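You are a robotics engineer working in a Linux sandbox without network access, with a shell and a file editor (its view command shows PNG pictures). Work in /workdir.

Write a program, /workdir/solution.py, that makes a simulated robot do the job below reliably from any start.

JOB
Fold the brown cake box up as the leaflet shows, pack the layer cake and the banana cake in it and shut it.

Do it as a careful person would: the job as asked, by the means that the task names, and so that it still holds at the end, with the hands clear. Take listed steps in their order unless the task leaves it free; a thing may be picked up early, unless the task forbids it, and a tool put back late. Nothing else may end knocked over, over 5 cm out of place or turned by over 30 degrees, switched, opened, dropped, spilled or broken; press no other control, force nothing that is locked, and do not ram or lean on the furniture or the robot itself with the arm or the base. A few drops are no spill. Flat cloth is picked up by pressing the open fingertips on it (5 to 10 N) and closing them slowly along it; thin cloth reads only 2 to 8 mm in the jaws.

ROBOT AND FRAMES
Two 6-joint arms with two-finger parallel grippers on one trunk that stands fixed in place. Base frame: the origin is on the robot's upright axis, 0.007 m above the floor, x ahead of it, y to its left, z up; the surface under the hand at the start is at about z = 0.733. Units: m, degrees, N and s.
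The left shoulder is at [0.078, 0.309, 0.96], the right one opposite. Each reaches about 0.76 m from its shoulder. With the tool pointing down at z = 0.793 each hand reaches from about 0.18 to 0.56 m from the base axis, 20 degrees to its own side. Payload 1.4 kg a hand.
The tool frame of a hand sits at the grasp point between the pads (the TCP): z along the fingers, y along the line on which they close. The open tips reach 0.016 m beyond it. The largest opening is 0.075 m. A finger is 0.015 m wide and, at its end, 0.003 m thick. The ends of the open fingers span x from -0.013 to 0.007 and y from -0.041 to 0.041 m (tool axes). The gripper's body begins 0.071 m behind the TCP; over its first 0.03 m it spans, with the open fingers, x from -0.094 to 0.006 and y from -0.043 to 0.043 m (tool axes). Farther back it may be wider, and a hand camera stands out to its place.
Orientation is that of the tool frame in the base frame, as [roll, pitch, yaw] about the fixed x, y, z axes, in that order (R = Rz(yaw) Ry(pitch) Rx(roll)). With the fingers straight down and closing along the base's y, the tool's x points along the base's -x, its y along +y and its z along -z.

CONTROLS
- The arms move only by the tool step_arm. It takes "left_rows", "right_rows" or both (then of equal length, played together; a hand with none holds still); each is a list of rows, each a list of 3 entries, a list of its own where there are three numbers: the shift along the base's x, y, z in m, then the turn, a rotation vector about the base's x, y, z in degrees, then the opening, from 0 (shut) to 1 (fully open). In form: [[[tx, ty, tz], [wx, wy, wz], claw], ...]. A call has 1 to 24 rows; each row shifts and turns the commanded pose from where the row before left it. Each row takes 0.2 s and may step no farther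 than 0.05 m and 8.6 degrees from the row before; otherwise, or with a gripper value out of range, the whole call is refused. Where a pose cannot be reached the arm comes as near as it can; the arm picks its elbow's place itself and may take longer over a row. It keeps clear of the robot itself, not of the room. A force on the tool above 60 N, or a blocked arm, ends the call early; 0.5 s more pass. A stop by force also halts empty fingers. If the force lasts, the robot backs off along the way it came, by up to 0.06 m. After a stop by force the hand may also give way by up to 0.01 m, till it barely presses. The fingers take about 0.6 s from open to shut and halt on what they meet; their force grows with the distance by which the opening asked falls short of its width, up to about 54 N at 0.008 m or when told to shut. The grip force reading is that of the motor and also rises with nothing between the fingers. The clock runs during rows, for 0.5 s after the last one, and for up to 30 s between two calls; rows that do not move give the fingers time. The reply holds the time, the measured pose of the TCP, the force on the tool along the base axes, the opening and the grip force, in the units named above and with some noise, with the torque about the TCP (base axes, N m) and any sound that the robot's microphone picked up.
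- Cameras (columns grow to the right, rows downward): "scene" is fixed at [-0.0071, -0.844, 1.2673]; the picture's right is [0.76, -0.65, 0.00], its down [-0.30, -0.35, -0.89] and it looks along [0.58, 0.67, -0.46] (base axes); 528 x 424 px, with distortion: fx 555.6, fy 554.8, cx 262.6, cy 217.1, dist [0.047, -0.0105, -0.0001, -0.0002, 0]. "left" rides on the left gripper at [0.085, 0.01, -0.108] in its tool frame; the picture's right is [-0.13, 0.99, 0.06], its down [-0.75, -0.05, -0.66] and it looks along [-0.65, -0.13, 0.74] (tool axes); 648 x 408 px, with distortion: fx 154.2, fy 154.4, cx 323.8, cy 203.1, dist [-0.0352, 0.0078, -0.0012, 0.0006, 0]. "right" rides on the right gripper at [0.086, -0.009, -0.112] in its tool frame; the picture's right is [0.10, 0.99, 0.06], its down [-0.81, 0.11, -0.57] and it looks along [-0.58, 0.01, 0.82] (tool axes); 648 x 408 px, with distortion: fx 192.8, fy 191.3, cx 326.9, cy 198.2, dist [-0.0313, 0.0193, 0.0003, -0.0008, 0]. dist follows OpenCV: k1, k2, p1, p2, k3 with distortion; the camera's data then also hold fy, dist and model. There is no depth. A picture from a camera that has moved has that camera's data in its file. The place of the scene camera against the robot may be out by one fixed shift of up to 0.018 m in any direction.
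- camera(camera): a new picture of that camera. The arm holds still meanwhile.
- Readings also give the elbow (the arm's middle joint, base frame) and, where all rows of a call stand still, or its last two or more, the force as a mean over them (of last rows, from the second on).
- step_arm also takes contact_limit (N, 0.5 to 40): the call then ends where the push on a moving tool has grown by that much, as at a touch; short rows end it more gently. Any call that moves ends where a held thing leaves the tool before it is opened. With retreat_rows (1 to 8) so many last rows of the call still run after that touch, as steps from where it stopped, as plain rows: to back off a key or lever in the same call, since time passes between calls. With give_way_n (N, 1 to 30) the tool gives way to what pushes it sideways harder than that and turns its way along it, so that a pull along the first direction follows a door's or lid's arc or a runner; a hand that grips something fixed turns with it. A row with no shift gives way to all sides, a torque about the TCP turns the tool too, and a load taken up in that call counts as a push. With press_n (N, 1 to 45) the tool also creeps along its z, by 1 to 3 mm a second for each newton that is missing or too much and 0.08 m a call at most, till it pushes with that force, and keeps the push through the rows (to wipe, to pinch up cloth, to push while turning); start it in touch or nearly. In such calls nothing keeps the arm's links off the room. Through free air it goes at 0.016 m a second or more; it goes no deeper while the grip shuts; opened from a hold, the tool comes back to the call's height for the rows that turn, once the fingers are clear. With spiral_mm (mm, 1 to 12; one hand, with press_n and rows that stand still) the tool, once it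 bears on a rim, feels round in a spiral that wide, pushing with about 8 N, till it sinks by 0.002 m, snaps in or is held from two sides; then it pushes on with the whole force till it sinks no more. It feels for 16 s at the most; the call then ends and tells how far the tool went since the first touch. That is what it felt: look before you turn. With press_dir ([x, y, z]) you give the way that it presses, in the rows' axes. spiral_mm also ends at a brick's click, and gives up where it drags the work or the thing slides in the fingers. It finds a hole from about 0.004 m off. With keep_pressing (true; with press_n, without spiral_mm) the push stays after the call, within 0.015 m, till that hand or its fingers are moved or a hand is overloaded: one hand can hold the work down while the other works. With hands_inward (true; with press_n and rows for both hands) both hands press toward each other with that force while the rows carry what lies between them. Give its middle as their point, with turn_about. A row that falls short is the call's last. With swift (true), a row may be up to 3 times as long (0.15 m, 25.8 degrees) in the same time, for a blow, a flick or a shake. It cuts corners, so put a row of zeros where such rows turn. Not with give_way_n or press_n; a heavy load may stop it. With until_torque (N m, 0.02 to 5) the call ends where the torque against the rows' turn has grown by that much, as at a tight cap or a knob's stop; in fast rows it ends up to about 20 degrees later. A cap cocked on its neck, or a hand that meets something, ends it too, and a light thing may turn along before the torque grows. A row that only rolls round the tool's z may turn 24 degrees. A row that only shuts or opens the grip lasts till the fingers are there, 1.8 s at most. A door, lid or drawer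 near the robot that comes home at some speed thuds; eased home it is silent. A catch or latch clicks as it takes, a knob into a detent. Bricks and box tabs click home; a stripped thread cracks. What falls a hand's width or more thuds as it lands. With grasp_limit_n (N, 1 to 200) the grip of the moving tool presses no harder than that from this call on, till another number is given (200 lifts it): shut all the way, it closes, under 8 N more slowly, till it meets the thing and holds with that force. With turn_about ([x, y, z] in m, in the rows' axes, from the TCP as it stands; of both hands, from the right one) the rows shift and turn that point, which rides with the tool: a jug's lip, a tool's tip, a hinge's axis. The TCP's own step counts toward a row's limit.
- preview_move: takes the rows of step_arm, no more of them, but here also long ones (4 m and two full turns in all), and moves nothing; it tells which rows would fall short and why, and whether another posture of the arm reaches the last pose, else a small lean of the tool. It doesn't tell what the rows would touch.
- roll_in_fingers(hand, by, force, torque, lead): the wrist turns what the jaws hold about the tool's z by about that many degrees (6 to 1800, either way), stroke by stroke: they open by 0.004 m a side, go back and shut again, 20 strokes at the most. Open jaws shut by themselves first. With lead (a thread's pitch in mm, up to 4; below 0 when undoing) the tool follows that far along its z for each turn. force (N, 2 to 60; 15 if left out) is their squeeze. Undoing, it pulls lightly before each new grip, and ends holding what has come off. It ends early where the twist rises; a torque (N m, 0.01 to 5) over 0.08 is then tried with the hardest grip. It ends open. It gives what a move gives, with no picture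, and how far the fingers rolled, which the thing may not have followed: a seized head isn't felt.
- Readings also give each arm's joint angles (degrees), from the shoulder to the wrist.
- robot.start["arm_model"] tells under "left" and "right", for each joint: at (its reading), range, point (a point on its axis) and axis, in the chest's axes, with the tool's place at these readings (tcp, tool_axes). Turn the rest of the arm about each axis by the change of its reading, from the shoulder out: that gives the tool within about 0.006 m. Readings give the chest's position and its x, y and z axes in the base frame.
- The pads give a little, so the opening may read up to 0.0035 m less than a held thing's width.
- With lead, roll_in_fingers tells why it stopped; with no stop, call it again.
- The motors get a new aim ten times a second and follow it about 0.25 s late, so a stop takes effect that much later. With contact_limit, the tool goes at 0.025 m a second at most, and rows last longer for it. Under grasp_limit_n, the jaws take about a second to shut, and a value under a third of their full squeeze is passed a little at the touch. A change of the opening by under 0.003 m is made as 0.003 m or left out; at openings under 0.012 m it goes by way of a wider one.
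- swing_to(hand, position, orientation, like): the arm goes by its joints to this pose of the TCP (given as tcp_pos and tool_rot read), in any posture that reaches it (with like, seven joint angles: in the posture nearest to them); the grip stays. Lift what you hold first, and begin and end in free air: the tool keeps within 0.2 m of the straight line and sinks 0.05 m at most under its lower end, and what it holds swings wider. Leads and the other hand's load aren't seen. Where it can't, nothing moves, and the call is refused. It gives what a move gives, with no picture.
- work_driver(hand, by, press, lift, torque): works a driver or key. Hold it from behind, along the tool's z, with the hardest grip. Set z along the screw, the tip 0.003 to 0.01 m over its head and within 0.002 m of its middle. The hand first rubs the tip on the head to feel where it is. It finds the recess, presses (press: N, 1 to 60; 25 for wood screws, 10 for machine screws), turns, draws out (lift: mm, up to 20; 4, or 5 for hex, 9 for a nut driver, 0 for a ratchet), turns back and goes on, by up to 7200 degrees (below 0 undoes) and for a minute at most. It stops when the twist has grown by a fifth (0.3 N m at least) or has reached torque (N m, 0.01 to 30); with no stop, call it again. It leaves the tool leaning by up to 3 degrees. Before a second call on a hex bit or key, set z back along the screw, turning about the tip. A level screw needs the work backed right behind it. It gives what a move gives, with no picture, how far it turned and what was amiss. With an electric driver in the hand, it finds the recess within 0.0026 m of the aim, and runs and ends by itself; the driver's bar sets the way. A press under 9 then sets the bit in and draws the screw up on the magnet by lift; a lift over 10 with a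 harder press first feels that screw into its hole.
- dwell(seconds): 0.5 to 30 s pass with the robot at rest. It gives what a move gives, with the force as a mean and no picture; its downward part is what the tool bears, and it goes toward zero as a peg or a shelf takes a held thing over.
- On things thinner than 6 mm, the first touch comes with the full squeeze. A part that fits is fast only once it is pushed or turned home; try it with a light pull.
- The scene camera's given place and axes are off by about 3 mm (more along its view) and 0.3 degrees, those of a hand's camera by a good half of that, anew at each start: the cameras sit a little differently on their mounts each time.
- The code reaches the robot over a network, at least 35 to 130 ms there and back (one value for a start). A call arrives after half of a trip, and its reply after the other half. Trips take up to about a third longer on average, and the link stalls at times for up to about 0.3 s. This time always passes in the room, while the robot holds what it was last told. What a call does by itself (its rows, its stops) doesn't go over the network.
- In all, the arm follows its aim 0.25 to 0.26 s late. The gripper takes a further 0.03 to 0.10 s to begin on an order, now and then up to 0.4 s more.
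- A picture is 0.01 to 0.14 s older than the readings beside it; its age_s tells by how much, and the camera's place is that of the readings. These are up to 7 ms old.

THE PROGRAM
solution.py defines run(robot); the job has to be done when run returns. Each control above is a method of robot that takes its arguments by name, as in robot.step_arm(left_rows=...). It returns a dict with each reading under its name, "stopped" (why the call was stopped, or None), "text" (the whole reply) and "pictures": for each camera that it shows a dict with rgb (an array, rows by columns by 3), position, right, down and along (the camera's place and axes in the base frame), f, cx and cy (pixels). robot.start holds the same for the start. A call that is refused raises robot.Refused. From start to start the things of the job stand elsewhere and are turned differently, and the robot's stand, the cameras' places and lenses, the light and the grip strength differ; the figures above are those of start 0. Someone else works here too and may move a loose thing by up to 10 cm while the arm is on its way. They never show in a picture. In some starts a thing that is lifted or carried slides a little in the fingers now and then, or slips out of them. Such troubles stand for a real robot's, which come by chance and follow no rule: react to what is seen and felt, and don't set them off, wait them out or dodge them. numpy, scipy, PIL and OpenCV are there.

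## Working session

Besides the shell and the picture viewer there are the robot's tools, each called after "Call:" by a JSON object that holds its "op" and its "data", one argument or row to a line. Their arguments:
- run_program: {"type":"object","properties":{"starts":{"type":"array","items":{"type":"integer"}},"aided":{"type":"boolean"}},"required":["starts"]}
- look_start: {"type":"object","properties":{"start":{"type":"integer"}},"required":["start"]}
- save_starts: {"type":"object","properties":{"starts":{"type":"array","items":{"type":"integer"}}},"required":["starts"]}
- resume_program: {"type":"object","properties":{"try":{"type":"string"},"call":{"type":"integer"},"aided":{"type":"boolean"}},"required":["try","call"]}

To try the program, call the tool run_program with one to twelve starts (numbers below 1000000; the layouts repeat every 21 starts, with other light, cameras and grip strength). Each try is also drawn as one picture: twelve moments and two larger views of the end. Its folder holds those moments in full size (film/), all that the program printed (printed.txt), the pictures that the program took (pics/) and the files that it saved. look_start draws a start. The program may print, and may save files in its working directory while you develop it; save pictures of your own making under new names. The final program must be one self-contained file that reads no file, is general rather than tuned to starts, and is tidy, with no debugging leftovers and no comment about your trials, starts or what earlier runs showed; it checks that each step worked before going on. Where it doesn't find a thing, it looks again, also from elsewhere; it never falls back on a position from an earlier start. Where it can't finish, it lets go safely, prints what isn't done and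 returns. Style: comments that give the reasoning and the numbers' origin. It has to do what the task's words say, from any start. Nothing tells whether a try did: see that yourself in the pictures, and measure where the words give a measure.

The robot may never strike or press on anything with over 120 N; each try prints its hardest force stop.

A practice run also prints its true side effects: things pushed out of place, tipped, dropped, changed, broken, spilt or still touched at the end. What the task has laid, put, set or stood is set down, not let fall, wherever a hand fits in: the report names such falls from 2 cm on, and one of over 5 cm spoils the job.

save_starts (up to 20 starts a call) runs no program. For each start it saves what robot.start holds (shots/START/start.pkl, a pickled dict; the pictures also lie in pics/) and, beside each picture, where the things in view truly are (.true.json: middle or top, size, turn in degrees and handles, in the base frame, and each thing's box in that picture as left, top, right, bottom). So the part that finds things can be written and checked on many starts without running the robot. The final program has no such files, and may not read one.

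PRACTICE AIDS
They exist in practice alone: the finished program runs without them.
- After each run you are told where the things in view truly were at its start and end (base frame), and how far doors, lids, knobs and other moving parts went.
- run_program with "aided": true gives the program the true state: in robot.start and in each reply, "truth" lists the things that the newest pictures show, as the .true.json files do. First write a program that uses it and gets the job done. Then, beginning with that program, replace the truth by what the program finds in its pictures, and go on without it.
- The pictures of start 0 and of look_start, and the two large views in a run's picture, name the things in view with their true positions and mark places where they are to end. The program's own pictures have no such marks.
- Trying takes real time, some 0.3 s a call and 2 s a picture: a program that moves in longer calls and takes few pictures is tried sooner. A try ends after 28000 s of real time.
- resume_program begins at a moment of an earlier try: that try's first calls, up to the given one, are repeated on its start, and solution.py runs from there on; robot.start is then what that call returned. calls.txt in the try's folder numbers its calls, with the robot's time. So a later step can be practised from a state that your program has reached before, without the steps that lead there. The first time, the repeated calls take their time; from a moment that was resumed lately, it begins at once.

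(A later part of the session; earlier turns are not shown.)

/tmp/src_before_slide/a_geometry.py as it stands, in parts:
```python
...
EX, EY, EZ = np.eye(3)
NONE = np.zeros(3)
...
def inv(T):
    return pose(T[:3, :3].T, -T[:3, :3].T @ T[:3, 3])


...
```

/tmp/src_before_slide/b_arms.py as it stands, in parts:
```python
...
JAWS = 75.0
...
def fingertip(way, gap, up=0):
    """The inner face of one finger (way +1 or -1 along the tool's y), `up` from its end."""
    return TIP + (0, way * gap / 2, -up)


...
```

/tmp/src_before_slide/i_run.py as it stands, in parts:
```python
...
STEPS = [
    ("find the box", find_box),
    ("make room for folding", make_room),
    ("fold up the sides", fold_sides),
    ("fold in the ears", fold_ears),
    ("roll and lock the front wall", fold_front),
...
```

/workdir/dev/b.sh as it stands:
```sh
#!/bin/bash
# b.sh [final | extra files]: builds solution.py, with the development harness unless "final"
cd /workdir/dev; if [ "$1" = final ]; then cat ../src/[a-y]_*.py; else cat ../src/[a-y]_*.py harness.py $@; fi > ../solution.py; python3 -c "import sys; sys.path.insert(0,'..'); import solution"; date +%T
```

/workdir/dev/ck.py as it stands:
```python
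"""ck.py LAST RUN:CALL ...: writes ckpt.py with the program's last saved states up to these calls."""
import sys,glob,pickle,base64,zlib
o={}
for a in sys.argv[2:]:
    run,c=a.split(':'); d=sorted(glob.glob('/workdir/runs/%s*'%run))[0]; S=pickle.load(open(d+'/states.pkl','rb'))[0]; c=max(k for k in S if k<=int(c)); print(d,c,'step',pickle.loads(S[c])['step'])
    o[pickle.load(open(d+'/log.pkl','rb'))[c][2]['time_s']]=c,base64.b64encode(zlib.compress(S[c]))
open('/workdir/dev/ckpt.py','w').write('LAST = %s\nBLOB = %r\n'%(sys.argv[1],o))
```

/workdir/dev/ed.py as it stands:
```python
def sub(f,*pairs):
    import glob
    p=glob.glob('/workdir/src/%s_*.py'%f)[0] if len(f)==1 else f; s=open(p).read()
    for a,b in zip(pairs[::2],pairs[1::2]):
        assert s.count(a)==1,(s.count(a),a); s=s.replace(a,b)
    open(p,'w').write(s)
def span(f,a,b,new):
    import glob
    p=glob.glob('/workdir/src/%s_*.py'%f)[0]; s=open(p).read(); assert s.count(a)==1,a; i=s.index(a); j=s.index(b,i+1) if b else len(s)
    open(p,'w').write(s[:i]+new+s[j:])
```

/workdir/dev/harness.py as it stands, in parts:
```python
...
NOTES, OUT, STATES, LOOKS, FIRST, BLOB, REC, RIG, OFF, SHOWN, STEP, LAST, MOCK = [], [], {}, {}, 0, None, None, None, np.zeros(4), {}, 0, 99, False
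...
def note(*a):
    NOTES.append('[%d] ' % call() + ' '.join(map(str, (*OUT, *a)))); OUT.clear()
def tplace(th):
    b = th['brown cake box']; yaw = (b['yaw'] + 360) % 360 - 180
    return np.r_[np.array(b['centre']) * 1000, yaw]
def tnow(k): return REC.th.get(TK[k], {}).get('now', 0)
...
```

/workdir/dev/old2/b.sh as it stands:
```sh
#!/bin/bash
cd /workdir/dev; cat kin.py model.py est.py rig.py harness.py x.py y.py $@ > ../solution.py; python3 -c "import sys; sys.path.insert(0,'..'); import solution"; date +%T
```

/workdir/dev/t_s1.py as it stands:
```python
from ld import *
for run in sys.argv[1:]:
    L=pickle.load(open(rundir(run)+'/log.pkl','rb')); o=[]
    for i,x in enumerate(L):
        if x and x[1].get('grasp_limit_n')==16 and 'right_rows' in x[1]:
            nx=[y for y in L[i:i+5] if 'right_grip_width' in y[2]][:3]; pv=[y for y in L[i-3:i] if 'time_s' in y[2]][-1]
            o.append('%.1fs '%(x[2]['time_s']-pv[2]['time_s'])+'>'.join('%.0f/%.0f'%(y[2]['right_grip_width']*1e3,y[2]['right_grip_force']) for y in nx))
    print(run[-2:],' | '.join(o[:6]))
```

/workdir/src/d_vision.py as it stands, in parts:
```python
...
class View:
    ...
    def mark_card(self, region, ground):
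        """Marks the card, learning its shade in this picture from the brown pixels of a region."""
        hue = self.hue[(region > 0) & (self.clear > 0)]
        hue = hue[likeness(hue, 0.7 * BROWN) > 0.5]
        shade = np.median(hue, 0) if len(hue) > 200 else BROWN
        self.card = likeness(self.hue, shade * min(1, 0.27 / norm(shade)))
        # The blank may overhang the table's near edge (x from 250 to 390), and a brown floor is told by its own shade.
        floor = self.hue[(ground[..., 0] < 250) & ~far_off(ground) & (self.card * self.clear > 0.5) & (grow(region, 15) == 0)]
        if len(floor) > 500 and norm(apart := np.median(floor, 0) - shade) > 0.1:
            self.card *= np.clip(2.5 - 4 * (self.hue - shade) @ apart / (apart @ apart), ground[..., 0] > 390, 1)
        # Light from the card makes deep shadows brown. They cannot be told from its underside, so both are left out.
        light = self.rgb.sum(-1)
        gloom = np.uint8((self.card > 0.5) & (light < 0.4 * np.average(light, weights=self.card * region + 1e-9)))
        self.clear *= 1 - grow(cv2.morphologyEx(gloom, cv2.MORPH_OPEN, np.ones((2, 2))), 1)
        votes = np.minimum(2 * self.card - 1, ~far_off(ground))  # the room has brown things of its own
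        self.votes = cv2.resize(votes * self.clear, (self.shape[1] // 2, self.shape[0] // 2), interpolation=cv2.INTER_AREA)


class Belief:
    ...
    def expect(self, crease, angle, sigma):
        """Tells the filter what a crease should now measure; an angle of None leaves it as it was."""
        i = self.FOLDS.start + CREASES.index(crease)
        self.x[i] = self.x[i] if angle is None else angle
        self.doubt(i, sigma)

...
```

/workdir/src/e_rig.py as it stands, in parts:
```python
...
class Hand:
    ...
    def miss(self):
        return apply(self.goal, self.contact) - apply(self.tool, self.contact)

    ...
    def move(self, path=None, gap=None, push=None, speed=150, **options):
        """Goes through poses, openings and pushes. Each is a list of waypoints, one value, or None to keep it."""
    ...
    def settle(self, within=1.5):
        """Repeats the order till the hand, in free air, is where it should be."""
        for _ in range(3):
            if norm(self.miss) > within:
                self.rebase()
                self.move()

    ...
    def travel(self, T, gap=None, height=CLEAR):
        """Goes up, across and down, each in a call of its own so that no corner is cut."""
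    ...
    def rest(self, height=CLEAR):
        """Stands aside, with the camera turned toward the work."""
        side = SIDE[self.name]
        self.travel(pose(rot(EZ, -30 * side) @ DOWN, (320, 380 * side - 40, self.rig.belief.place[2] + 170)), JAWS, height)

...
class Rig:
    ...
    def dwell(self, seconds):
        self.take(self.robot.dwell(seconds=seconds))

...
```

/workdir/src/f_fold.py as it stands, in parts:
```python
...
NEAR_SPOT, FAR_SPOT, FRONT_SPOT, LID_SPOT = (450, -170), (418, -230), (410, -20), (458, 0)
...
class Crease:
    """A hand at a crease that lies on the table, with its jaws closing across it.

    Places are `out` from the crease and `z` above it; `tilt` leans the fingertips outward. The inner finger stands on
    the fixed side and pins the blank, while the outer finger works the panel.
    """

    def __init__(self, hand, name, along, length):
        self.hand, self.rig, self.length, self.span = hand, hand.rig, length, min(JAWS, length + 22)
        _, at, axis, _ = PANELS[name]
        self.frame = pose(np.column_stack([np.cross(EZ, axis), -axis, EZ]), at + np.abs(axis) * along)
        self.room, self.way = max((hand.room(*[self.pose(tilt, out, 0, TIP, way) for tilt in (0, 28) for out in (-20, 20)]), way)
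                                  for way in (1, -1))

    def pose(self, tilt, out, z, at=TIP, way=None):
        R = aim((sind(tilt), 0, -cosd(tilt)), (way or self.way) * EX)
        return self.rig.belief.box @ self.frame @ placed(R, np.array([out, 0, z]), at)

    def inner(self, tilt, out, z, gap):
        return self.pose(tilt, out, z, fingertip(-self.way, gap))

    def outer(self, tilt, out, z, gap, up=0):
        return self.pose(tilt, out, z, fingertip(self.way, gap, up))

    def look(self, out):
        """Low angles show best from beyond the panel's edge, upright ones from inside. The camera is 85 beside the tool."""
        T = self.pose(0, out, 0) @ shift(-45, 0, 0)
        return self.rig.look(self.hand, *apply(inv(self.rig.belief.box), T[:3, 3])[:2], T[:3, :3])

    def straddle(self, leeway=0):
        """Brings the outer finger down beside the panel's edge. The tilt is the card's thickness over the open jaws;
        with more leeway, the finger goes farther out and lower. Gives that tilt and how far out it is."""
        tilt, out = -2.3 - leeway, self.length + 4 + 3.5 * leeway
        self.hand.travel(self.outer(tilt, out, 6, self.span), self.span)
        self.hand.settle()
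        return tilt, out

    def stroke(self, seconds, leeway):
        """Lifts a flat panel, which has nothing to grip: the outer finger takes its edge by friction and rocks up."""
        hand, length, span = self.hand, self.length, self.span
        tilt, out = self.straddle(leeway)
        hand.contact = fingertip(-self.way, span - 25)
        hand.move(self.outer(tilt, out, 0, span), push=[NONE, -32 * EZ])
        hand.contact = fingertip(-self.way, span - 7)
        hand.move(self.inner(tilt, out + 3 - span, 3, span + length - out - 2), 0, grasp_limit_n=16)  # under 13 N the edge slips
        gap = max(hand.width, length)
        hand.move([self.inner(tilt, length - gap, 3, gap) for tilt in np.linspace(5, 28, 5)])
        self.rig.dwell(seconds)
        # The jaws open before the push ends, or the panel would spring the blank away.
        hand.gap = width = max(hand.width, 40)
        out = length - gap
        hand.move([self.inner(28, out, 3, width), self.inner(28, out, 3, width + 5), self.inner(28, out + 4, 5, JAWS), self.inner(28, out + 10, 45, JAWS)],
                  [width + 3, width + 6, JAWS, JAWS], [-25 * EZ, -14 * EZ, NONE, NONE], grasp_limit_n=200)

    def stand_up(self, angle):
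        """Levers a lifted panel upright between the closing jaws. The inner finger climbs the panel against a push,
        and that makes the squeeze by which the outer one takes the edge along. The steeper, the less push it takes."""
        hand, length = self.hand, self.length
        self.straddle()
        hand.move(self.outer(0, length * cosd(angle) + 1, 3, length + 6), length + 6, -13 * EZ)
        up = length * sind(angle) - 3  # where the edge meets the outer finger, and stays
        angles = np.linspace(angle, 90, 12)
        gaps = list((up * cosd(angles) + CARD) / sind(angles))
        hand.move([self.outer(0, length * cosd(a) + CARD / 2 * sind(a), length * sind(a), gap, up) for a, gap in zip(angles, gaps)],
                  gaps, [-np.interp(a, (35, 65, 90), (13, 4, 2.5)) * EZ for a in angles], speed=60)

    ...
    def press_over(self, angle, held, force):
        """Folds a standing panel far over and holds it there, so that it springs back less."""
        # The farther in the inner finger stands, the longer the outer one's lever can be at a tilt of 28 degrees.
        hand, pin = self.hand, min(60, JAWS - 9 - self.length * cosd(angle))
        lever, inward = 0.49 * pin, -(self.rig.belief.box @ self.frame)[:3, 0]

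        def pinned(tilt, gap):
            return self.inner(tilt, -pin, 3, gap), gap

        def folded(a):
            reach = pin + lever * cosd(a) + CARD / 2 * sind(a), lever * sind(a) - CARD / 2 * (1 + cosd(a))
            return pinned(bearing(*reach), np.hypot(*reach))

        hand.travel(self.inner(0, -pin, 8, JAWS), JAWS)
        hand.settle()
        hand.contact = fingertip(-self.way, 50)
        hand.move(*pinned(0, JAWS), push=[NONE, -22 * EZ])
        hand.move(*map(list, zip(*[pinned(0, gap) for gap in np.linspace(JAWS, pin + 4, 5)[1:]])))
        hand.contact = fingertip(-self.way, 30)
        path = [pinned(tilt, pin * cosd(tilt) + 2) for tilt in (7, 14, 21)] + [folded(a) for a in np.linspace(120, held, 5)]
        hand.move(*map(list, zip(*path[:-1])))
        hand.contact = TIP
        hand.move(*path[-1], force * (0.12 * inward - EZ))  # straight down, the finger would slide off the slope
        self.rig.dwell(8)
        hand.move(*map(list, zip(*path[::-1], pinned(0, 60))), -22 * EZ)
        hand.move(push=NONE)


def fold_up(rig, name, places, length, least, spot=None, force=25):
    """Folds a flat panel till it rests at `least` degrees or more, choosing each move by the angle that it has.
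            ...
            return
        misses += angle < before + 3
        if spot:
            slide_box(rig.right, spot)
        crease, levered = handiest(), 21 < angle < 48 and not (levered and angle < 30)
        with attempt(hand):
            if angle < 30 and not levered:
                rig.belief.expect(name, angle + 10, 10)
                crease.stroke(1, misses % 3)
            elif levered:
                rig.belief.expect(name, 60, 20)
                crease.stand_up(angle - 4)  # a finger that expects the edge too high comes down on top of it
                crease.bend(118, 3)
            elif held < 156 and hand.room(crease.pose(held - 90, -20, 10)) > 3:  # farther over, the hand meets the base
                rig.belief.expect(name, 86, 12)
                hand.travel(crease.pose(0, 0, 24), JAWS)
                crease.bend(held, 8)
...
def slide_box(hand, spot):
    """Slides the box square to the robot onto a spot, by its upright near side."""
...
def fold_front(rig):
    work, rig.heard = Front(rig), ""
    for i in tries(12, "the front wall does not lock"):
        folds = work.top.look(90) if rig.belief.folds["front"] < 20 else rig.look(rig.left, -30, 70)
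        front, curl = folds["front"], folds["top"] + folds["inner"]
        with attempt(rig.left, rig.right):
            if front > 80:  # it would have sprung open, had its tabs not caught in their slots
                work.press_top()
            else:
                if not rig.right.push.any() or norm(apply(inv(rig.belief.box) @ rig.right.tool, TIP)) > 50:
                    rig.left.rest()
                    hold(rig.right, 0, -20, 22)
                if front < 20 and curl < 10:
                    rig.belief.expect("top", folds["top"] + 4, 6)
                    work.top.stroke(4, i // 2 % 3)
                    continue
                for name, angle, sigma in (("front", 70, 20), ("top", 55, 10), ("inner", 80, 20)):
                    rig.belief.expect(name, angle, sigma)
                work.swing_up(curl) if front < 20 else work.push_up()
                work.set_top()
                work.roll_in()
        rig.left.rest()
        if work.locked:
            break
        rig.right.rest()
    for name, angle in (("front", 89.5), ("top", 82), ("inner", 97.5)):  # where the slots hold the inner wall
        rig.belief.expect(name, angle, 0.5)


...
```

```bash
cd /workdir && sed 's/LEFT //g' runs/086_start53/notes.txt | cut -c1-200
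```

```text
[197] box421,-224,749,0
[213] w74/0 t-2.2 a0.3 d0; w63/9 t-1.7 a1.1 d0; w50/11 t4.3 a7.2 d0; w48/0 t9.9 a-0.0 d0; (-2.3, 0, 32, 16)
[213] 
[227] w75/0 t-1.9 a0.0 d0; w67/5 t-2.2 a-0.0 d0; w66/10 t2.8 a5.5 d0; w60/10 t9.5 a13.1 d0; (-2.3, 4, 32, 16)
[227] 
[240] w74/0 t-2.4 a0.0 d0; w65/14 t-1.5 a0.0 d0; w64/12 t3.0 a5.4 d0; w64/10 t8.7 a12.2 d0; (-2.3, 8, 32, 16)
[240] 
[255] w75/1 t-1.4 a0.4 d0; w70/10 t-1.0 a1.2 d0; w64/8 t3.5 a6.7 d0; w50/0 t9.3 a0.0 d0; (-1, 0, 32, 16)
[255] 
[268] w75/0 t-1.0 a0.0 d0; w71/10 t-0.5 a0.3 d0; w70/12 t3.7 a5.7 d0; w68/10 t9.2 a12.7 d0; (-1, 6, 32, 16)
[268] 
[282] w74/0 t-3.1 a0.6 d0; w56/10 t-2.1 a0.7 d0; w54/11 t3.2 a5.8 d0; w54/10 t8.6 a11.6 d0; (-3.6, 6, 32, 16)
[282] 
[296] w75/0 t0.1 a0.2 d0; w62/6 t0.6 a-0.0 d0; w40/4 t0.7 a-0.0 d0; w29/0 t5.6 a0.0 d0; (0.3, 6, 32, 16)
[296] 
[312] w75/0 t-1.5 a0.0 d0; w68/6 t-1.7 a0.3 d0; w65/9 t3.3 a6.4 d0; w64/7 t8.1 a11.4 d0; (-2.3, 0, 32, 9)
[312] 
[325] w75/0 t-2.5 a0.0 d0; w67/12 t-1.3 a0.1 d0; w67/12 t3.5 a6.1 d0; w67/9 t8.9 a12.8 d0; (-2.3, 8, 32, 12)
[325]  #2 done
[328] END  cpu 3
```

```bash
cd /workdir/dev && cat > /tmp/e5.py <<'EOF'
import sys; sys.path.insert(0,'/workdir/dev')
from ed import *
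span('f','    def straddle','        self.rig.dwell(seconds)\n        # The jaws open','''    def straddle(self, tilt, out):
        """Brings the outer finger down beside the panel's edge."""
        self.hand.travel(self.outer(tilt, out, 6, self.span), self.span)
        self.hand.settle()

    def stroke(self, seconds, misses):
        """Lifts a flat panel, which has nothing to grip: the outer finger takes its edge by friction and rocks up."""
        hand, length, span = self.hand, self.length, self.span
        tilt, leeway, pull = self.LANDINGS[misses % len(self.LANDINGS)]
        self.straddle(tilt, length + leeway)
        hand.contact = fingertip(-self.way, span - 25)
        hand.move(self.outer(tilt, length + leeway, 0, span), push=[NONE, -32 * EZ])
        hand.contact = fingertip(-self.way, span - 7)
        # The edge needs a squeeze of about 13 N, but a slick inner finger slips at 9. The arm's pull makes up the rest.
        hand.move(self.inner(tilt, length + leeway + 3 - span, 3, span - leeway - 2), 0, pull * self.inward - 32 * EZ, grasp_limit_n=16)
        gap = max(hand.width, length)
        hand.move([self.inner(tilt, length - gap, 3, gap) for tilt in np.linspace(5, 28, 5)],
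                  push=[share * pull * self.inward - 32 * EZ for share in (1, 1, 0.8, 0.5, 0.2)])
''')
sub('f','''        self.straddle()
        hand.move(self.outer(0, length * cosd''','''        self.straddle(-2.3, length + 4)
        hand.move(self.outer(0, length * cosd''',
'''    the fixed side and pins the blank, while the outer finger works the panel.
    """
''','''    the fixed side and pins the blank, while the outer finger works the panel.
    """
    # How to land on a flat panel: tilt, leeway beside its edge, inward pull. The first tilt is the card's thickness over
    # the open jaws. It has to be right within about 1.3 degrees, so the others are for after a miss.
    LANDINGS = (-2.3, 4, 5.5), (-3.4, 6, 7.5), (-1.2, 4, 7.5), (-2.3, 9, 7.5), (-4.6, 4, 4)
''',
'''        self.room, self.way = max((hand''','''        self.inward = -(self.rig.belief.box @ self.frame)[:3, 0]
        self.room, self.way = max((hand''',
'''        lever, inward = 0.49 * pin, -(self.rig.belief.box @ self.frame)[:3, 0]
''','''        lever = 0.49 * pin
''','force * (0.12 * inward - EZ)','force * (0.12 * self.inward - EZ)',
'crease.stroke(1, misses % 3)','crease.stroke(1, misses)','work.top.stroke(4, i // 2 % 3)','work.top.stroke(4, max(0, i - 1))')
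EOF
python3 /tmp/e5.py; ./py ck.py 9 084_start53:200 && ./b.sh ckpt.py
RS="084_start44 084_start49 084_start50 084_start53 084_start58 084_start59 077_start14 077_start23"; sed -i 's/gloom, cv2.MORPH_OPEN, np.ones((2, 2))/gloom, cv2.MORPH_OPEN, np.ones((4, 4))/' ../src/d_vision.py; echo $RS | xargs -P2 -n4 ./py t_v3.py gl4 >/dev/null; sed -i 's/gloom, cv2.MORPH_OPEN, np.ones((4, 4))/gloom, cv2.MORPH_OPEN, np.ones((2, 2))/' ../src/d_vision.py; ./py t_v4.py flo gl4
```

```text
/workdir/runs/084_start53 197 step 2
09:45:39
flo 385 share 0.943 0.884 <.7: 0 place 2.52 >7: 13 near angle 2.43 >6: 5 49:161=12 50:628=29 50:640=12 50:690=8 53:174=6
gl4 385 share 0.943 0.879 <.7: 0 place 2.52 >7: 13 near angle 1.87 >6: 2 49:161=12 50:690=8
```

Call:
{"op": "resume_program", "data": {
  "try": "084_start53",
  "call": 197,
  "aided": true
}}

```text
start 53: the program ran to its end; ended at 1614 s after 892 calls; force stops 0; side effects: none; picture: runs/087_start53/film.png
truly, at the start (base frame, m): brown cake box middle [0.489, -0.079, 0.749], turned -177.0 degrees; layer cake middle [0.625, 0.158, 0.763], turned 174.0 degrees; brown cake box inside top [0.489, -0.081, 0.751], turned -177.0 degrees; banana cake middle [0.646, 0.283, 0.763], turned -102.0 degrees; brown cake box inner wall middle [0.48, 0.088, 0.749], turned to -0.0 degrees (shut 90.0, open 0.0); brown cake box right front ear middle [0.366, 0.022, 0.749], turned to -0.0 degrees (shut 90.0, open 0.0); brown cake box right lid wing middle [0.394, -0.299, 0.749], turned to 0.0 degrees (shut 90.0, open 0.0); brown cake box wall top middle [0.482, 0.059, 0.749], turned to -0.0 degrees (shut 90.0, open 0.0); brown cake box front wall middle [0.483, 0.029, 0.749], turned to -0.0 degrees (shut 90.0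, open 0.0); brown cake box lid flap middle [0.506, -0.388, 0.749], turned to 0.0 degrees (shut 90.0, open 0.0); brown cake box lid middle [0.501, -0.29, 0.749], turned to 0.0 degrees (shut 90.0, open 0.0); brown cake box right back ear middle [0.377, -0.193, 0.749], turned to 0.0 degrees (shut 90.0, open 0.0); brown cake box right side middle [0.371, -0.085, 0.749], turned to 0.0 degrees (shut 90.0, open 0.0); brown cake box left front ear middle [0.601, 0.035, 0.749], turned to -0.0 degrees (shut 90.0, open 0.0); brown cake box back wall middle [0.495, -0.187, 0.749], turned to -0.0 degrees (shut 90.0, open 0.0); brown cake box left lid wing middle [0.608, -0.287, 0.749], turned to 0.0 degrees (shut 90.0, open 0.0)
truly, at the end (base frame, m): brown cake box middle [0.456, 0.009, 0.749], turned -178.0 degrees; layer cake middle [0.458, -0.024, 0.766], turned -179.0 degrees; brown cake box inside top [0.456, 0.008, 0.751], turned -178.0 degrees; banana cake middle [0.454, 0.039, 0.766], turned -179.0 degrees; brown cake box wall top middle [0.454, 0.088, 0.803], turned to 81.2 degrees (shut 90.0, open 0.0); brown cake box front wall middle [0.454, 0.091, 0.776], turned to 89.5 degrees (shut 90.0, open 0.0); brown cake box inner wall middle [0.454, 0.084, 0.777], turned to 98.0 degrees (shut 90.0, open 0.0); brown cake box lid flap middle [0.454, 0.08, 0.774], turned to 85.6 degrees (shut 90.0, open 0.0); brown cake box right side middle [0.365, 0.007, 0.776], turned to 89.9 degrees (shut 90.0, open 0.0); brown cake box right lid wing middle [0.37, 0.002, 0.778], turned to 91.9 degrees (shut 90.0, open 0.0); brown cake box lid middle [0.457, 0.003, 0.799], turned to 94.3 degrees (shut 90.0, open 0.0); brown cake box right back ear middle [0.397, -0.071, 0.776], turned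 to 90.0 degrees (shut 90.0, open 0.0); brown cake box back wall middle [0.459, -0.073, 0.776], turned to 88.2 degrees (shut 90.0, open 0.0); brown cake box left lid wing middle [0.541, 0.008, 0.779], turned to 96.4 degrees (shut 90.0, open 0.0); brown cake box left side middle [0.548, 0.012, 0.776], turned to 89.7 degrees (shut 90.0, open 0.0); brown cake box left back ear middle [0.521, -0.067, 0.776], turned to 89.5 degrees (shut 90.0, open 0.0)
truly, parts that move: brown cake box inner wall turns from 90 (shut) to 0 (open) degrees: -0 at the start, -0 to 109.9 on the way, 98 at the end; brown cake box right front ear turns from 90 (shut) to 0 (open) degrees: -0 at the start, -16.7 to 148.8 on the way, 89.6 at the end; brown cake box right lid wing turns from 90 (shut) to 0 (open) degrees: 0 at the start, 0 to 154.7 on the way, 91.9 at the end; brown cake box wall top turns from 90 (shut) to 0 (open) degrees: -0 at the start, -0.1 to 98 on the way, 81.2 at the end; brown cake box front wall turns from 90 (shut) to 0 (open) degrees: -0 at the start, -2.4 to 90.7 on the way, 89.5 at the end; brown cake box lid flap turns from 90 (shut) to 0 (open) degrees: 0 at the start, 0 to 117.3 on the way, 85.6 at the end; brown cake box lid turns from 90 (shut) to 0 (open) degrees: 0 at the start, -0.9 to 94.3 on the way, 94.3 at the end; brown cake box right back ear turns from 90 (shut) to 0 (open) degrees: 0 at the start, -16.7 to 153.3 on the way, 90 at the end
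The box is folded, packed and shut.
```

```bash
cd /workdir/dev && ./py s.py 087_start53 | sed 's/{[^}]*}//g' | cut -c1-900; ./py t_s1.py 087_start53; grep '#9' ../runs/087_start53/notes.txt | sed 's/LEFT //g'
```

```text
== 087_start53 <205 95,83 -5,-3,-1> s- <218 91,82 -6,-4,-1> s8 <230 96,81 -5,-4,-1 fs~4 ffe~3> s18 <244 94,81 -6,-5,-1 fs~10 ffe~4 fbe~4> s25 <258 95,79 -7,-4,-1 fs~16 ffe~4 fbe~6> s58 <270 97,76 -7,-4,-1> U80 U83 P82 P85 <399 69,72 0,-3,0> s3 <454 74,88 1,0,0 TO~9> s15 <468 70,85 1,0,0 TO~16> click roll:FR=90 TO=80 IN=99 <524 73,90 -4,-7,-1> s- <536 95,93 -5,-6,-1 fw~-3> s- <549 99,90 -5,-6,-1> s- <563 87,91 -4,-5,-1 fw~-3> s14 <577 96,84 -3,-6,-1 fw~2> s24 <589 95,85 -4,-6,-1 fw~14> s59 <603 85,92 -5,-7,-1> P61 P63 P73 P98 s12 s18 U- s23 U66 P92 s15 s25 U0 lift:LI=-1 FL=61 carr:lay458,-24,766,0 carr:ban454,38,766,0 tuck: | ['#9'] fs90 ffe91 fbe90 ns90 nfe90 nbe90 TO80 IN99 FR90 fw98 nw92 FL88 LI93 BA90
53 1.1s 66/11>41/0>10/0 | 1.2s 60/6>34/0>0/14 | 1.5s 58/10>49/11>49/10 | 1.5s 58/5>47/12>47/13 | 2.0s 50/4>22/0>3/12 | 1.2s 63/12>35/0>0/0
[1087] <1011 93,65 1,0,0> hold_front:  push_lid: BA=90 LI=18 () stand_back_wall:  push_lid: LI=66 () push_lid:  (LI=93 FL=88) tuck_flap:  <1082 99,95 1,-1,0 LI~90 FL~90>  #9 done
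```

```bash
cd /workdir/dev && sed -i 's/gloom, cv2.MORPH_OPEN, np.ones((2, 2))/gloom, cv2.MORPH_OPEN, np.ones((4, 4))/' ../src/d_vision.py; cat > x.py <<'EOF'
def trial(rig):
    hand = rig.right
    V = [(-2.3, 5.5, 32, 16, 2, 0, 9), (-2.3, 5.5, 32, 16, 2, 4, 9), (-2.3, 5.5, 32, 16, 10, 0, 9), (-2.3, 8, 32, 16, 2, 0, 9), (-2.3, 8, 32, 16, 10, 0, 9), (-2.3, 8, 40, 16, 2, 0, 9), (-2.3, 8, 40, 16, 10, 0, 9),
         (-2.3, 11, 32, 16, 10, 0, 9), (-1.5, 5.5, 32, 16, 10, 0, 9), (-1.5, 8, 40, 16, 10, 0, 9), (-2.3, 0, 32, 16, 10, 0, 9), (-2.3, 5.5, 32, 12, 10, 0, 9), (-2, 7, 32, 16, 20, 0, 28)]
    for tilt0, inw, down, lim, rows, wait, top in V:
        slide_box(hand, FAR_SPOT)
        c = Crease(hand, 'far side', 0, 53.4); rig.belief.expect('far side', 0, 3); c.look(100)
        length, span = c.length, c.span; inward = c.inward; x0 = tplace(REC.th)[0]
        def st():
            T = inv(rig.belief.box @ c.frame) @ hand.tool
            return 'w%.0f/%.0f t%.1f a%.1f d%.0f;' % (hand.width, hand.squeeze, np.degrees(np.arcsin(T[0, 2])), tnow('far side'), tplace(REC.th)[0] - x0)
        OUT.clear()
        hand.travel(c.outer(tilt0, length + 4, 6, span), span); hand.settle()
        hand.contact = fingertip(-c.way, span - 25)
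        hand.move(c.outer(tilt0, length + 4, 0, span), push=[NONE, -down * EZ]); OUT.append(st())
        hand.contact = fingertip(-c.way, span - 7)
        hand.move(c.inner(tilt0, length + 7 - span, 3, span - 6), 0, inw * inward - down * EZ, grasp_limit_n=lim); OUT.append(st())
        gap = max(hand.width, length)
        hand.move([c.inner(tilt, length - gap, 3, gap) for tilt in [tilt0] * wait + list(np.linspace(tilt0, top, rows + 1)[1:])]); OUT.append(st())
        hand.move(c.inner(top - 9, length - gap, 3, gap), JAWS, -15 * EZ, grasp_limit_n=200)
        hand.move(c.inner(0, length - gap, 30, JAWS), JAWS, NONE)
        note((tilt0, inw, down, lim, rows, wait))
STEPS[2] = ('trial', trial)
LAST = 2
EOF
./b.sh ckpt.py x.py; grep -n 'press_over' ../runs/087_start53/notes.txt | sed 's/LEFT //g; s/<[^>]*>//g' | cut -c1-200
```

```text
10:12:18
13:[322] (ns=138 nfe=-6 nbe=-6) press_over: ns=82 nfe=-0 nbe=-0  
14:[335] (ns=142 nfe=-17 nbe=-17) press_over: ns=85 nfe=-6 nbe=-6  box460,-167,749,-2
32:[622] (fw=101) press_over: fw=61  
33:[639] (fw=102) press_over: fw=63  
34:[666] (fw=84 box397,-18,749,-7) press_over: fw=73   box401,-19,749,-1
35:[682] (fw=165) press_over: fw=98  
43:[789] (nw=155) press_over: nw=92  
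```

Call:
{"op": "resume_program", "data": {
  "try": "084_start53",
  "call": 197,
  "aided": true
}}

```text
start 53: the program ran to its end; ended at 526 s after 187 calls; force stops 0; side effects: none; picture: runs/088_start53/film.png
truly, at the start (base frame, m): brown cake box middle [0.489, -0.079, 0.749], turned -177.0 degrees; layer cake middle [0.625, 0.158, 0.763], turned 174.0 degrees; brown cake box inside top [0.489, -0.081, 0.751], turned -177.0 degrees; banana cake middle [0.646, 0.283, 0.763], turned -102.0 degrees; brown cake box inner wall middle [0.48, 0.088, 0.749], turned to -0.0 degrees (shut 90.0, open 0.0); brown cake box right front ear middle [0.366, 0.022, 0.749], turned to -0.0 degrees (shut 90.0, open 0.0); brown cake box right lid wing middle [0.394, -0.299, 0.749], turned to 0.0 degrees (shut 90.0, open 0.0); brown cake box wall top middle [0.482, 0.059, 0.749], turned to -0.0 degrees (shut 90.0, open 0.0); brown cake box front wall middle [0.483, 0.029, 0.749], turned to -0.0 degrees (shut 90.0, open 0.0); brown cake box lid flap middle [0.506, -0.388, 0.749], turned to 0.0 degrees (shut 90.0, open 0.0); brown cake box lid middle [0.501, -0.29, 0.749], turned to 0.0 degrees (shut 90.0, open 0.0); brown cake box right back ear middle [0.377, -0.193, 0.749], turned to 0.0 degrees (shut 90.0, open 0.0); brown cake box right side middle [0.371, -0.085, 0.749], turned to 0.0 degrees (shut 90.0, open 0.0); brown cake box left front ear middle [0.601, 0.035, 0.749], turned to -0.0 degrees (shut 90.0, open 0.0); brown cake box back wall middle [0.495, -0.187, 0.749], turned to -0.0 degrees (shut 90.0, open 0.0); brown cake box left lid wing middle [0.608, -0.287, 0.749], turned to 0.0 degrees (shut 90.0, open 0.0)
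truly, at the end (base frame, m): brown cake box middle [0.416, -0.224, 0.749], turned -180.0 degrees; layer cake middle [0.625, 0.158, 0.763], turned 174.0 degrees; brown cake box inside top [0.416, -0.226, 0.751], turned -180.0 degrees; banana cake middle [0.6, 0.273, 0.763], turned 177.0 degrees; brown cake box right lid wing middle [0.309, -0.439, 0.749], turned to 0.0 degrees (shut 90.0, open 0.0); brown cake box right back ear middle [0.312, -0.332, 0.772], turned to 0.0 degrees (shut 90.0, open 0.0); brown cake box lid middle [0.416, -0.435, 0.749], turned to -0.0 degrees (shut 90.0, open 0.0); brown cake box back wall middle [0.416, -0.332, 0.749], turned to 0.0 degrees (shut 90.0, open 0.0); brown cake box lid flap middle [0.416, -0.534, 0.749], turned to 0.0 degrees (shut 90.0, open 0.0); brown cake box right side middle [0.311, -0.224, 0.772], turned to 60.4 degrees (shut 90.0, open 0.0); brown cake box left lid wing middle [0.524, -0.439, 0.749], turned to 0.2 degrees (shut 90.0, open 0.0); brown cake box left back ear middle [0.533, -0.331, 0.757], turned to 0.4 degrees (shut 90.0, open 0.0); brown cake box left side middle [0.533, -0.224, 0.757], turned to 16.6 degrees (shut 90.0, open 0.0); brown cake box right front ear middle [0.311, -0.117, 0.772], turned to -0.0 degrees (shut 90.0, open 0.0); brown cake box front wall middle [0.416, -0.116, 0.749], turned to 0.0 degrees (shut 90.0, open 0.0); brown cake box wall top middle [0.416, -0.086, 0.749], turned to 0.0 degrees (shut 90.0, open 0.0)
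truly, parts that move: brown cake box inner wall turns from 90 (shut) to 0 (open) degrees: -0 at the start, -0 to -0 on the way, 0 at the end; brown cake box right front ear turns from 90 (shut) to 0 (open) degrees: -0 at the start, -0 to -0 on the way, -0 at the end; brown cake box right lid wing turns from 90 (shut) to 0 (open) degrees: 0 at the start, 0 to 0 on the way, 0 at the end; brown cake box wall top turns from 90 (shut) to 0 (open) degrees: -0 at the start, -0 to -0 on the way, 0 at the end; brown cake box front wall turns from 90 (shut) to 0 (open) degrees: -0 at the start, -0 to -0 on the way, 0 at the end; brown cake box lid flap turns from 90 (shut) to 0 (open) degrees: 0 at the start, 0 to 0 on the way, 0 at the end; brown cake box lid turns from 90 (shut) to 0 (open) degrees: 0 at the start, 0 to 0 on the way, -0 at the end; brown cake box right back ear turns from 90 (shut) to 0 (open) degrees: 0 at the start, 0 to 0 on the way, 0 at the end
Stopped, because the right hand was stopped. Not done: trial
```

```bash
cd /workdir && sed 's/LEFT //g' runs/088_start53/notes.txt | grep ' w' | cut -c1-200; cd dev; ./py tr.py 087_start53 right 604 668 'far wing' | awk '{print}' | cut -c1-90 | grep -v ' 0N .* [0-9]*,[-0-9]*,[0-9][0-9][0-9]* F' | head -50
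```

```text
[212] w74/0 t-2.3 a0.3 d0; w67/10 t-1.4 a0.6 d0; w66/10 t10.8 a16.0 d0; (-2.3, 5.5, 32, 16, 2, 0)
[224] w74/0 t-2.5 a2.6 d0; w65/13 t-1.8 a2.3 d0; w62/10 t11.2 a15.8 d0; (-2.3, 5.5, 32, 16, 2, 4)
[237] w74/0 t-2.3 a3.6 d0; w64/11 t-2.0 a3.8 d0; w40/0 t8.2 a2.4 d0; (-2.3, 5.5, 32, 16, 10, 0)
[250] w74/0 t-2.4 a2.4 d0; w64/14 t-1.4 a2.3 d0; w62/10 t11.1 a15.6 d0; (-2.3, 8, 32, 16, 2, 0)
[265] w75/0 t-2.2 a3.5 d0; w66/13 t-1.2 a3.7 d0; w65/10 t11.9 a15.8 d0; (-2.3, 8, 32, 16, 10, 0)
[279] w75/1 t-2.1 a4.2 d0; w68/14 t-1.3 a4.2 d0; w66/12 t12.3 a16.9 d0; (-2.3, 8, 40, 16, 2, 0)
[293] w75/0 t-2.3 a4.6 d0; w68/12 t-1.3 a4.6 d0; w67/11 t12.3 a16.7 d0; (-2.3, 8, 40, 16, 10, 0)
[307] w75/0 t-2.1 a5.0 d0; w68/10 t-0.9 a5.0 d0; w66/11 t12.0 a20.8 d-1; (-2.3, 11, 32, 16, 10, 0)
[322] w75/0 t-2.2 a6.5 d0; w74/10 t-1.4 a6.6 d0; w66/9 t11.7 a23.7 d0; (-1.5, 5.5, 32, 16, 10, 0)
[335] w75/0 t-2.0 a7.4 d0; w70/11 t-1.2 a7.4 d0; w68/10 t11.2 a23.2 d0; (-1.5, 8, 40, 16, 10, 0)
[347] w74/0 t-2.4 a8.3 d0; w64/10 t-2.2 a8.5 d0; w50/16 t11.6 a22.4 d0; (-2.3, 0, 32, 16, 10, 0)
[362] w74/0 t-2.2 a7.0 d0; w70/8 t-1.3 a7.1 d0; w65/9 t11.7 a23.7 d0; (-2.3, 5.5, 32, 12, 10, 0)
[372] w74/0 t-2.5 a9.2 d0; w68/14 t-1.3 a9.3 d0; {372 stopped in row 20 (right hand): the arm was blocked (hand on something outside); the commanded pose is now the measured one} UPSET(the right hand 
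604 4 g75 w75 0N 49,-280,107 -26,-280,104 F -8,-1,-1 | 59.2  
609 1 g75 w75 0N 113,-227,5 38,-227,7 F 3,0,-1 | 59.2  
610 1 g75 w75 0N 106,-228,2 31,-229,5 F 8,0,-1 | 59.2  
611 1 g75 w75 0N 119,-228,8 44,-228,8 F 0,0,1 | 59.2  
612 10 g75 w75 0N 125,-230,9 49,-229,8 F 1,1,-21 | 59.2  
613 4 g48 w48 2N 105,-229,10 56,-228,7 F -1,1,-20 | 75.7  
614 7 g25 w26 2N 84,-230,13 59,-230,4 F 3,3,-16 | 110.9  
615 2 g23 w24 5N 86,-229,10 62,-229,6 F 1,-1,-21 | 101.4  
616 dw w24 5N 88,-229,10 65,-229,6 F -2,0,-18 | 101.3  
617 11 g60 w60 0N 120,-229,10 60,-229,7 F 3,0,-19 | 61.1  
618 9 g60 w60 0N 121,-228,8 61,-229,5 F -8,0,2 | 61.1  
620 3 g75 w75 0N 61,-271,109 -14,-272,106 F -8,-1,0 | 61.1  
625 3 g75 w75 0N 111,-225,6 36,-226,7 F 4,1,-2 | 61.1  
626 1 g75 w75 0N 118,-227,8 43,-227,8 F -1,0,0 | 61.1  
627 1 g75 w75 0N 113,-228,5 38,-228,6 F 2,0,-1 | 61.1  
628 1 g75 w75 0N 113,-228,5 38,-228,6 F 1,0,0 | 61.1  
629 10 g75 w75 0N 116,-229,7 41,-230,7 F 3,0,-20 | 61.1  
630 4 g50 w50 1N 99,-230,8 49,-230,7 F 0,1,-19 | 80.4  
631 7 g26 w27 3N 84,-229,14 59,-230,5 F 1,0,-14 | 110.9 d-2,0,0,-2 
632 2 g24 w25 4N 90,-229,12 65,-229,7 F -3,-2,-19 | 101.8 d-2,0,0,-2 
633 dw w25 4N 88,-229,12 64,-230,7 F -2,0,-20 | 101.8 d-2,0,0,-2 
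634 11 g60 w60 0N 117,-230,8 56,-230,6 F 4,2,-19 | 63.1 d-2,0,0,-2 
635 9 g60 w60 0N 110,-229,3 49,-230,2 F -2,0,2 | 63.1 d-2,0,0,-2 
637 3 g75 w75 0N 57,-270,108 -18,-272,105 F -4,0,0 | 63.1 d-2,0,0,-2 
642 3 g75 w75 0N 125,-226,11 50,-226,9 F -6,-2,1 | 63.1 d-2,0,0,-2 
643 1 g75 w75 0N 121,-227,7 46,-227,6 F -6,-1,2 | 63.1 d-2,0,0,-2 
644 1 g75 w75 0N 123,-225,11 48,-226,8 F -7,-1,1 | 63.1 d-2,0,0,-2 
645 10 g75 w75 0N 118,-229,8 43,-229,7 F 1,-1,-20 | 63.1 d-2,0,0,-2 
646 4 g51 w51 1N 98,-227,7 47,-227,6 F 0,0,-19 | 80.9 d-2,0,0,-2 
647 7 g27 w28 2N 76,-230,14 50,-229,4 F 2,0,-15 | 135.0 d-2,0,0,-2 
648 2 g24 w24 0N 99,-225,8 76,-225,3 F -2,0,1 | 85.9 d-5,1,0,-4 STOP
649 3 g24 w23 0N 97,-223,8 74,-225,4 F -2,0,-23 | 84.5 d-7,1,0,-5 
650 dw w23 0N 97,-222,8 74,-223,4 F -2,-2,-24 | 84.5 d-7,1,0,-5 
651 11 g60 w60 0N 134,-221,11 75,-224,8 F 1,0,-22 | 73.4 d-7,1,0,-5 
652 9 g60 w60 0N 116,-223,1 56,-227,1 F -5,-2,2 | 73.4 d-7,1,0,-5 
654 3 g75 w75 0N 72,-269,108 -3,-273,107 F -2,-1,1 | 73.4 d-7,1,0,-6 
657 24 g75 w75 0N -130,-18,74 -56,-16,75 F -2,-4,1 | 73.4 d-7,1,0,-6 
658 3 g75 w75 0N -134,-22,15 -59,-21,15 F 0,0,-1 | 73.4 d-7,1,0,-6 
659 1 g0 w2 60N -89,-20,14 -87,-20,14 F 0,-2,-1 | 73.4 d-14,2,0,-5 
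660 4 g0 w2 60N -87,-19,15 -85,-19,15 F -1,-4,1 | 73.4 d-4,-1,1,1 
661 1 g0 w2 60N -95,-27,14 -93,-27,14 F 3,4,1 | 73.4 d-3,0,2,1 
662 5 g44 w44 0N -127,-23,15 -82,-22,15 F -1,-1,1 | 73.4 d-3,0,0,1 
663 2 g44 w44 0N -128,-25,73 -83,-23,73 F 0,0,3 | 73.4 d-3,0,0,1 
```

```bash
cd /workdir/dev && cat > /tmp/e6.py <<'EOF'
import sys; sys.path.insert(0,'/workdir/dev')
from ed import *
sub('f','(-2.3, 4, 5.5), (-3.4, 6, 7.5), (-1.2, 4, 7.5), (-2.3, 9, 7.5), (-4.6, 4, 4)','(-2.3, 5, 8), (-2.3, 9, 10), (-3.4, 6, 10), (-1.2, 6, 10), (-4.6, 4, 5)',
'push=[NONE, -32 * EZ])','push=[NONE, -38 * EZ])','pull * self.inward - 32 * EZ, grasp','pull * self.inward - 38 * EZ, grasp',
'push=[share * pull * self.inward - 32 * EZ for share in (1, 1, 0.8, 0.5, 0.2)])','push=[share * (pull * self.inward - 7 * EZ) - 31 * EZ for share in (1, 1, 0.8, 0.5, 0.15)])  # the wrist bears no more',
'''        hand.move(*map(list, zip(*path[:-1])))
''','''        hand.move(*map(list, zip(*path[:-1])), [pull * self.inward - 24 * EZ for pull in (2, 4, 5.5, 5.5, 5.5, 5, 4)])
''')
EOF
python3 /tmp/e6.py; cat > x.py <<'EOF'
def trial(rig):
    slide_box(rig.right, FAR_SPOT)
    fold_up(rig, "far side", (0, -55, 55), 53.4, 48, FAR_SPOT)
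    for end, spot in (("far", FRONT_SPOT), ("near", LID_SPOT)):
        slide_box(rig.right, spot)
        fold_up(rig, end + " wing", [-228], 45.2, 92, spot)
STEPS[2] = ('trial', trial)
LAST = 2
EOF
./b.sh ckpt.py x.py; sed -i 's/o\[:6\]/o[:14]/' t_s1.py
```

```text
10:17:42
```

Call:
{"op": "resume_program", "data": {
  "try": "084_start53",
  "call": 197,
  "aided": true
}}

```text
start 53: the program ran to its end; ended at 598 s after 208 calls; force stops 0; side effects: none; picture: runs/089_start53/film.png
truly, at the start (base frame, m): brown cake box middle [0.489, -0.079, 0.749], turned -177.0 degrees; layer cake middle [0.625, 0.158, 0.763], turned 174.0 degrees; brown cake box inside top [0.489, -0.081, 0.751], turned -177.0 degrees; banana cake middle [0.646, 0.283, 0.763], turned -102.0 degrees; brown cake box inner wall middle [0.48, 0.088, 0.749], turned to -0.0 degrees (shut 90.0, open 0.0); brown cake box right front ear middle [0.366, 0.022, 0.749], turned to -0.0 degrees (shut 90.0, open 0.0); brown cake box right lid wing middle [0.394, -0.299, 0.749], turned to 0.0 degrees (shut 90.0, open 0.0); brown cake box wall top middle [0.482, 0.059, 0.749], turned to -0.0 degrees (shut 90.0, open 0.0); brown cake box front wall middle [0.483, 0.029, 0.749], turned to -0.0 degrees (shut 90.0, open 0.0); brown cake box lid flap middle [0.506, -0.388, 0.749], turned to 0.0 degrees (shut 90.0, open 0.0); brown cake box lid middle [0.501, -0.29, 0.749], turned to 0.0 degrees (shut 90.0, open 0.0); brown cake box right back ear middle [0.377, -0.193, 0.749], turned to 0.0 degrees (shut 90.0, open 0.0); brown cake box right side middle [0.371, -0.085, 0.749], turned to 0.0 degrees (shut 90.0, open 0.0); brown cake box left front ear middle [0.601,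 0.035, 0.749], turned to -0.0 degrees (shut 90.0, open 0.0); brown cake box back wall middle [0.495, -0.187, 0.749], turned to -0.0 degrees (shut 90.0, open 0.0); brown cake box left lid wing middle [0.608, -0.287, 0.749], turned to 0.0 degrees (shut 90.0, open 0.0)
truly, at the end (base frame, m): brown cake box middle [0.465, 0.002, 0.749], turned 179.0 degrees; layer cake middle [0.625, 0.158, 0.763], turned 174.0 degrees; banana cake middle [0.6, 0.273, 0.763], turned 177.0 degrees; brown cake box lid flap middle [0.459, -0.308, 0.749], turned to 0.1 degrees (shut 90.0, open 0.0); brown cake box right lid wing middle [0.376, -0.211, 0.77], turned to 96.0 degrees (shut 90.0, open 0.0); brown cake box right front ear middle [0.363, 0.111, 0.772], turned to -0.0 degrees (shut 90.0, open 0.0); brown cake box inner wall middle [0.469, 0.169, 0.749], turned to 0.0 degrees (shut 90.0, open 0.0); brown cake box wall top middle [0.468, 0.14, 0.749], turned to 0.0 degrees (shut 90.0, open 0.0); brown cake box lid middle [0.461, -0.21, 0.749], turned to 0.0 degrees (shut 90.0, open 0.0); brown cake box front wall middle [0.468, 0.11, 0.749], turned to -0.0 degrees (shut 90.0, open 0.0); brown cake box left lid wing middle [0.547, -0.215, 0.77], turned to 92.6 degrees (shut 90.0, open 0.0); brown cake box right back ear middle [0.358, -0.104, 0.772], turned to -0.0 degrees (shut 90.0, open 0.0); brown cake box right side middle [0.361, 0.004, 0.772], turned to 60.1 degrees (shut 90.0, open 0.0); brown cake box left front ear middle [0.574, 0.107, 0.771], turned to -0.0 degrees (shut 90.0, open 0.0); brown cake box back wall middle [0.463, -0.107, 0.749], turned to -0.0 degrees (shut 90.0, open 0.0); brown cake box left back ear middle [0.57, -0.108, 0.771], turned to 0.3 degrees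 (shut 90.0, open 0.0)
truly, parts that move: brown cake box inner wall turns from 90 (shut) to 0 (open) degrees: -0 at the start, -0 to -0 on the way, 0 at the end; brown cake box right front ear turns from 90 (shut) to 0 (open) degrees: -0 at the start, -0 to -0 on the way, -0 at the end; brown cake box right lid wing turns from 90 (shut) to 0 (open) degrees: 0 at the start, 0 to 161 on the way, 96 at the end; brown cake box wall top turns from 90 (shut) to 0 (open) degrees: -0 at the start, -0 to -0 on the way, 0 at the end; brown cake box front wall turns from 90 (shut) to 0 (open) degrees: -0 at the start, -0 to 0.3 on the way, -0 at the end; brown cake box lid flap turns from 90 (shut) to 0 (open) degrees: 0 at the start, 0 to 0.1 on the way, 0.1 at the end; brown cake box lid turns from 90 (shut) to 0 (open) degrees: 0 at the start, 0 to 0.1 on the way, 0 at the end; brown cake box right back ear turns from 90 (shut) to 0 (open) degrees: 0 at the start, 0 to 0 on the way, -0 at the end
The box is folded, packed and shut.
```

```bash
cd /workdir/dev && sed 's/LEFT //g' ../runs/089_start53/notes.txt | cut -c1-170; ./py t_s1.py 089_start53
```

```text
[197] box421,-224,749,0
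[202] <202 93,82 -6,-6,-1> 
[214] stroke:  <214 94,81 -5,-5,-1> 
[228] stroke: fs=11 <228 94,81 -6,-3,-1 fs~5 ffe~4 fbe~3> 
[240] stroke: fs=20 <240 94,80 -6,-3,-1 fs~11 ffe~5 fbe~6> 
[257] stroke: fs=56 <254 98,77 -7,-4,-1> <257 87,78 -1,0,0> 
[268] <268 98,94 -2,-3,0> box410,-20,749,-2
[271] <271 97,95 -7,-5,0> 
[283] stroke: fw=15 <283 95,93 -7,-6,0 fw~6> 
[297] stroke: fw=26 <297 97,93 -8,-6,0 fw~20> 
[313] stroke: fw=61 <310 87,100 -9,-7,0> <313 97,98 -2,1,0> 
[330] (fw=156) press_over: fw=93 <330 99,99 -1,1,0> 
[342] <342 99,83 -1,-4,-1> box457,1,749,-1
[345] <345 99,83 -4,2,-1> 
[360] stroke: nw=11 <360 97,82 -5,2,-1> 
[373] stroke: nw=20 <373 99,83 -3,4,-1 nw~25> 
[389] (nw=109) bend: nw=62 box465,1,749,-1 <389 99,76 -1,1,0> 
[403] (nw=161) press_over: nw=96 <403 98,76 0,-2,-1> 
[403]  #2 done
[405] END  cpu 7
53 1.4s 64/10>37/0>3/0 | 1.5s 61/16>49/6>48/12 | 1.5s 61/15>49/15>49/15 | 1.5s 63/7>34/0>4/0 | 1.3s 64/10>50/0>18/0 | 1.4s 64/10>48/5>40/10 | 3.3s 40/7>10/3>2/20 | 1.4s 52/8>42/17>42/17 | 1.3s 53/10>43/7>41/17
```

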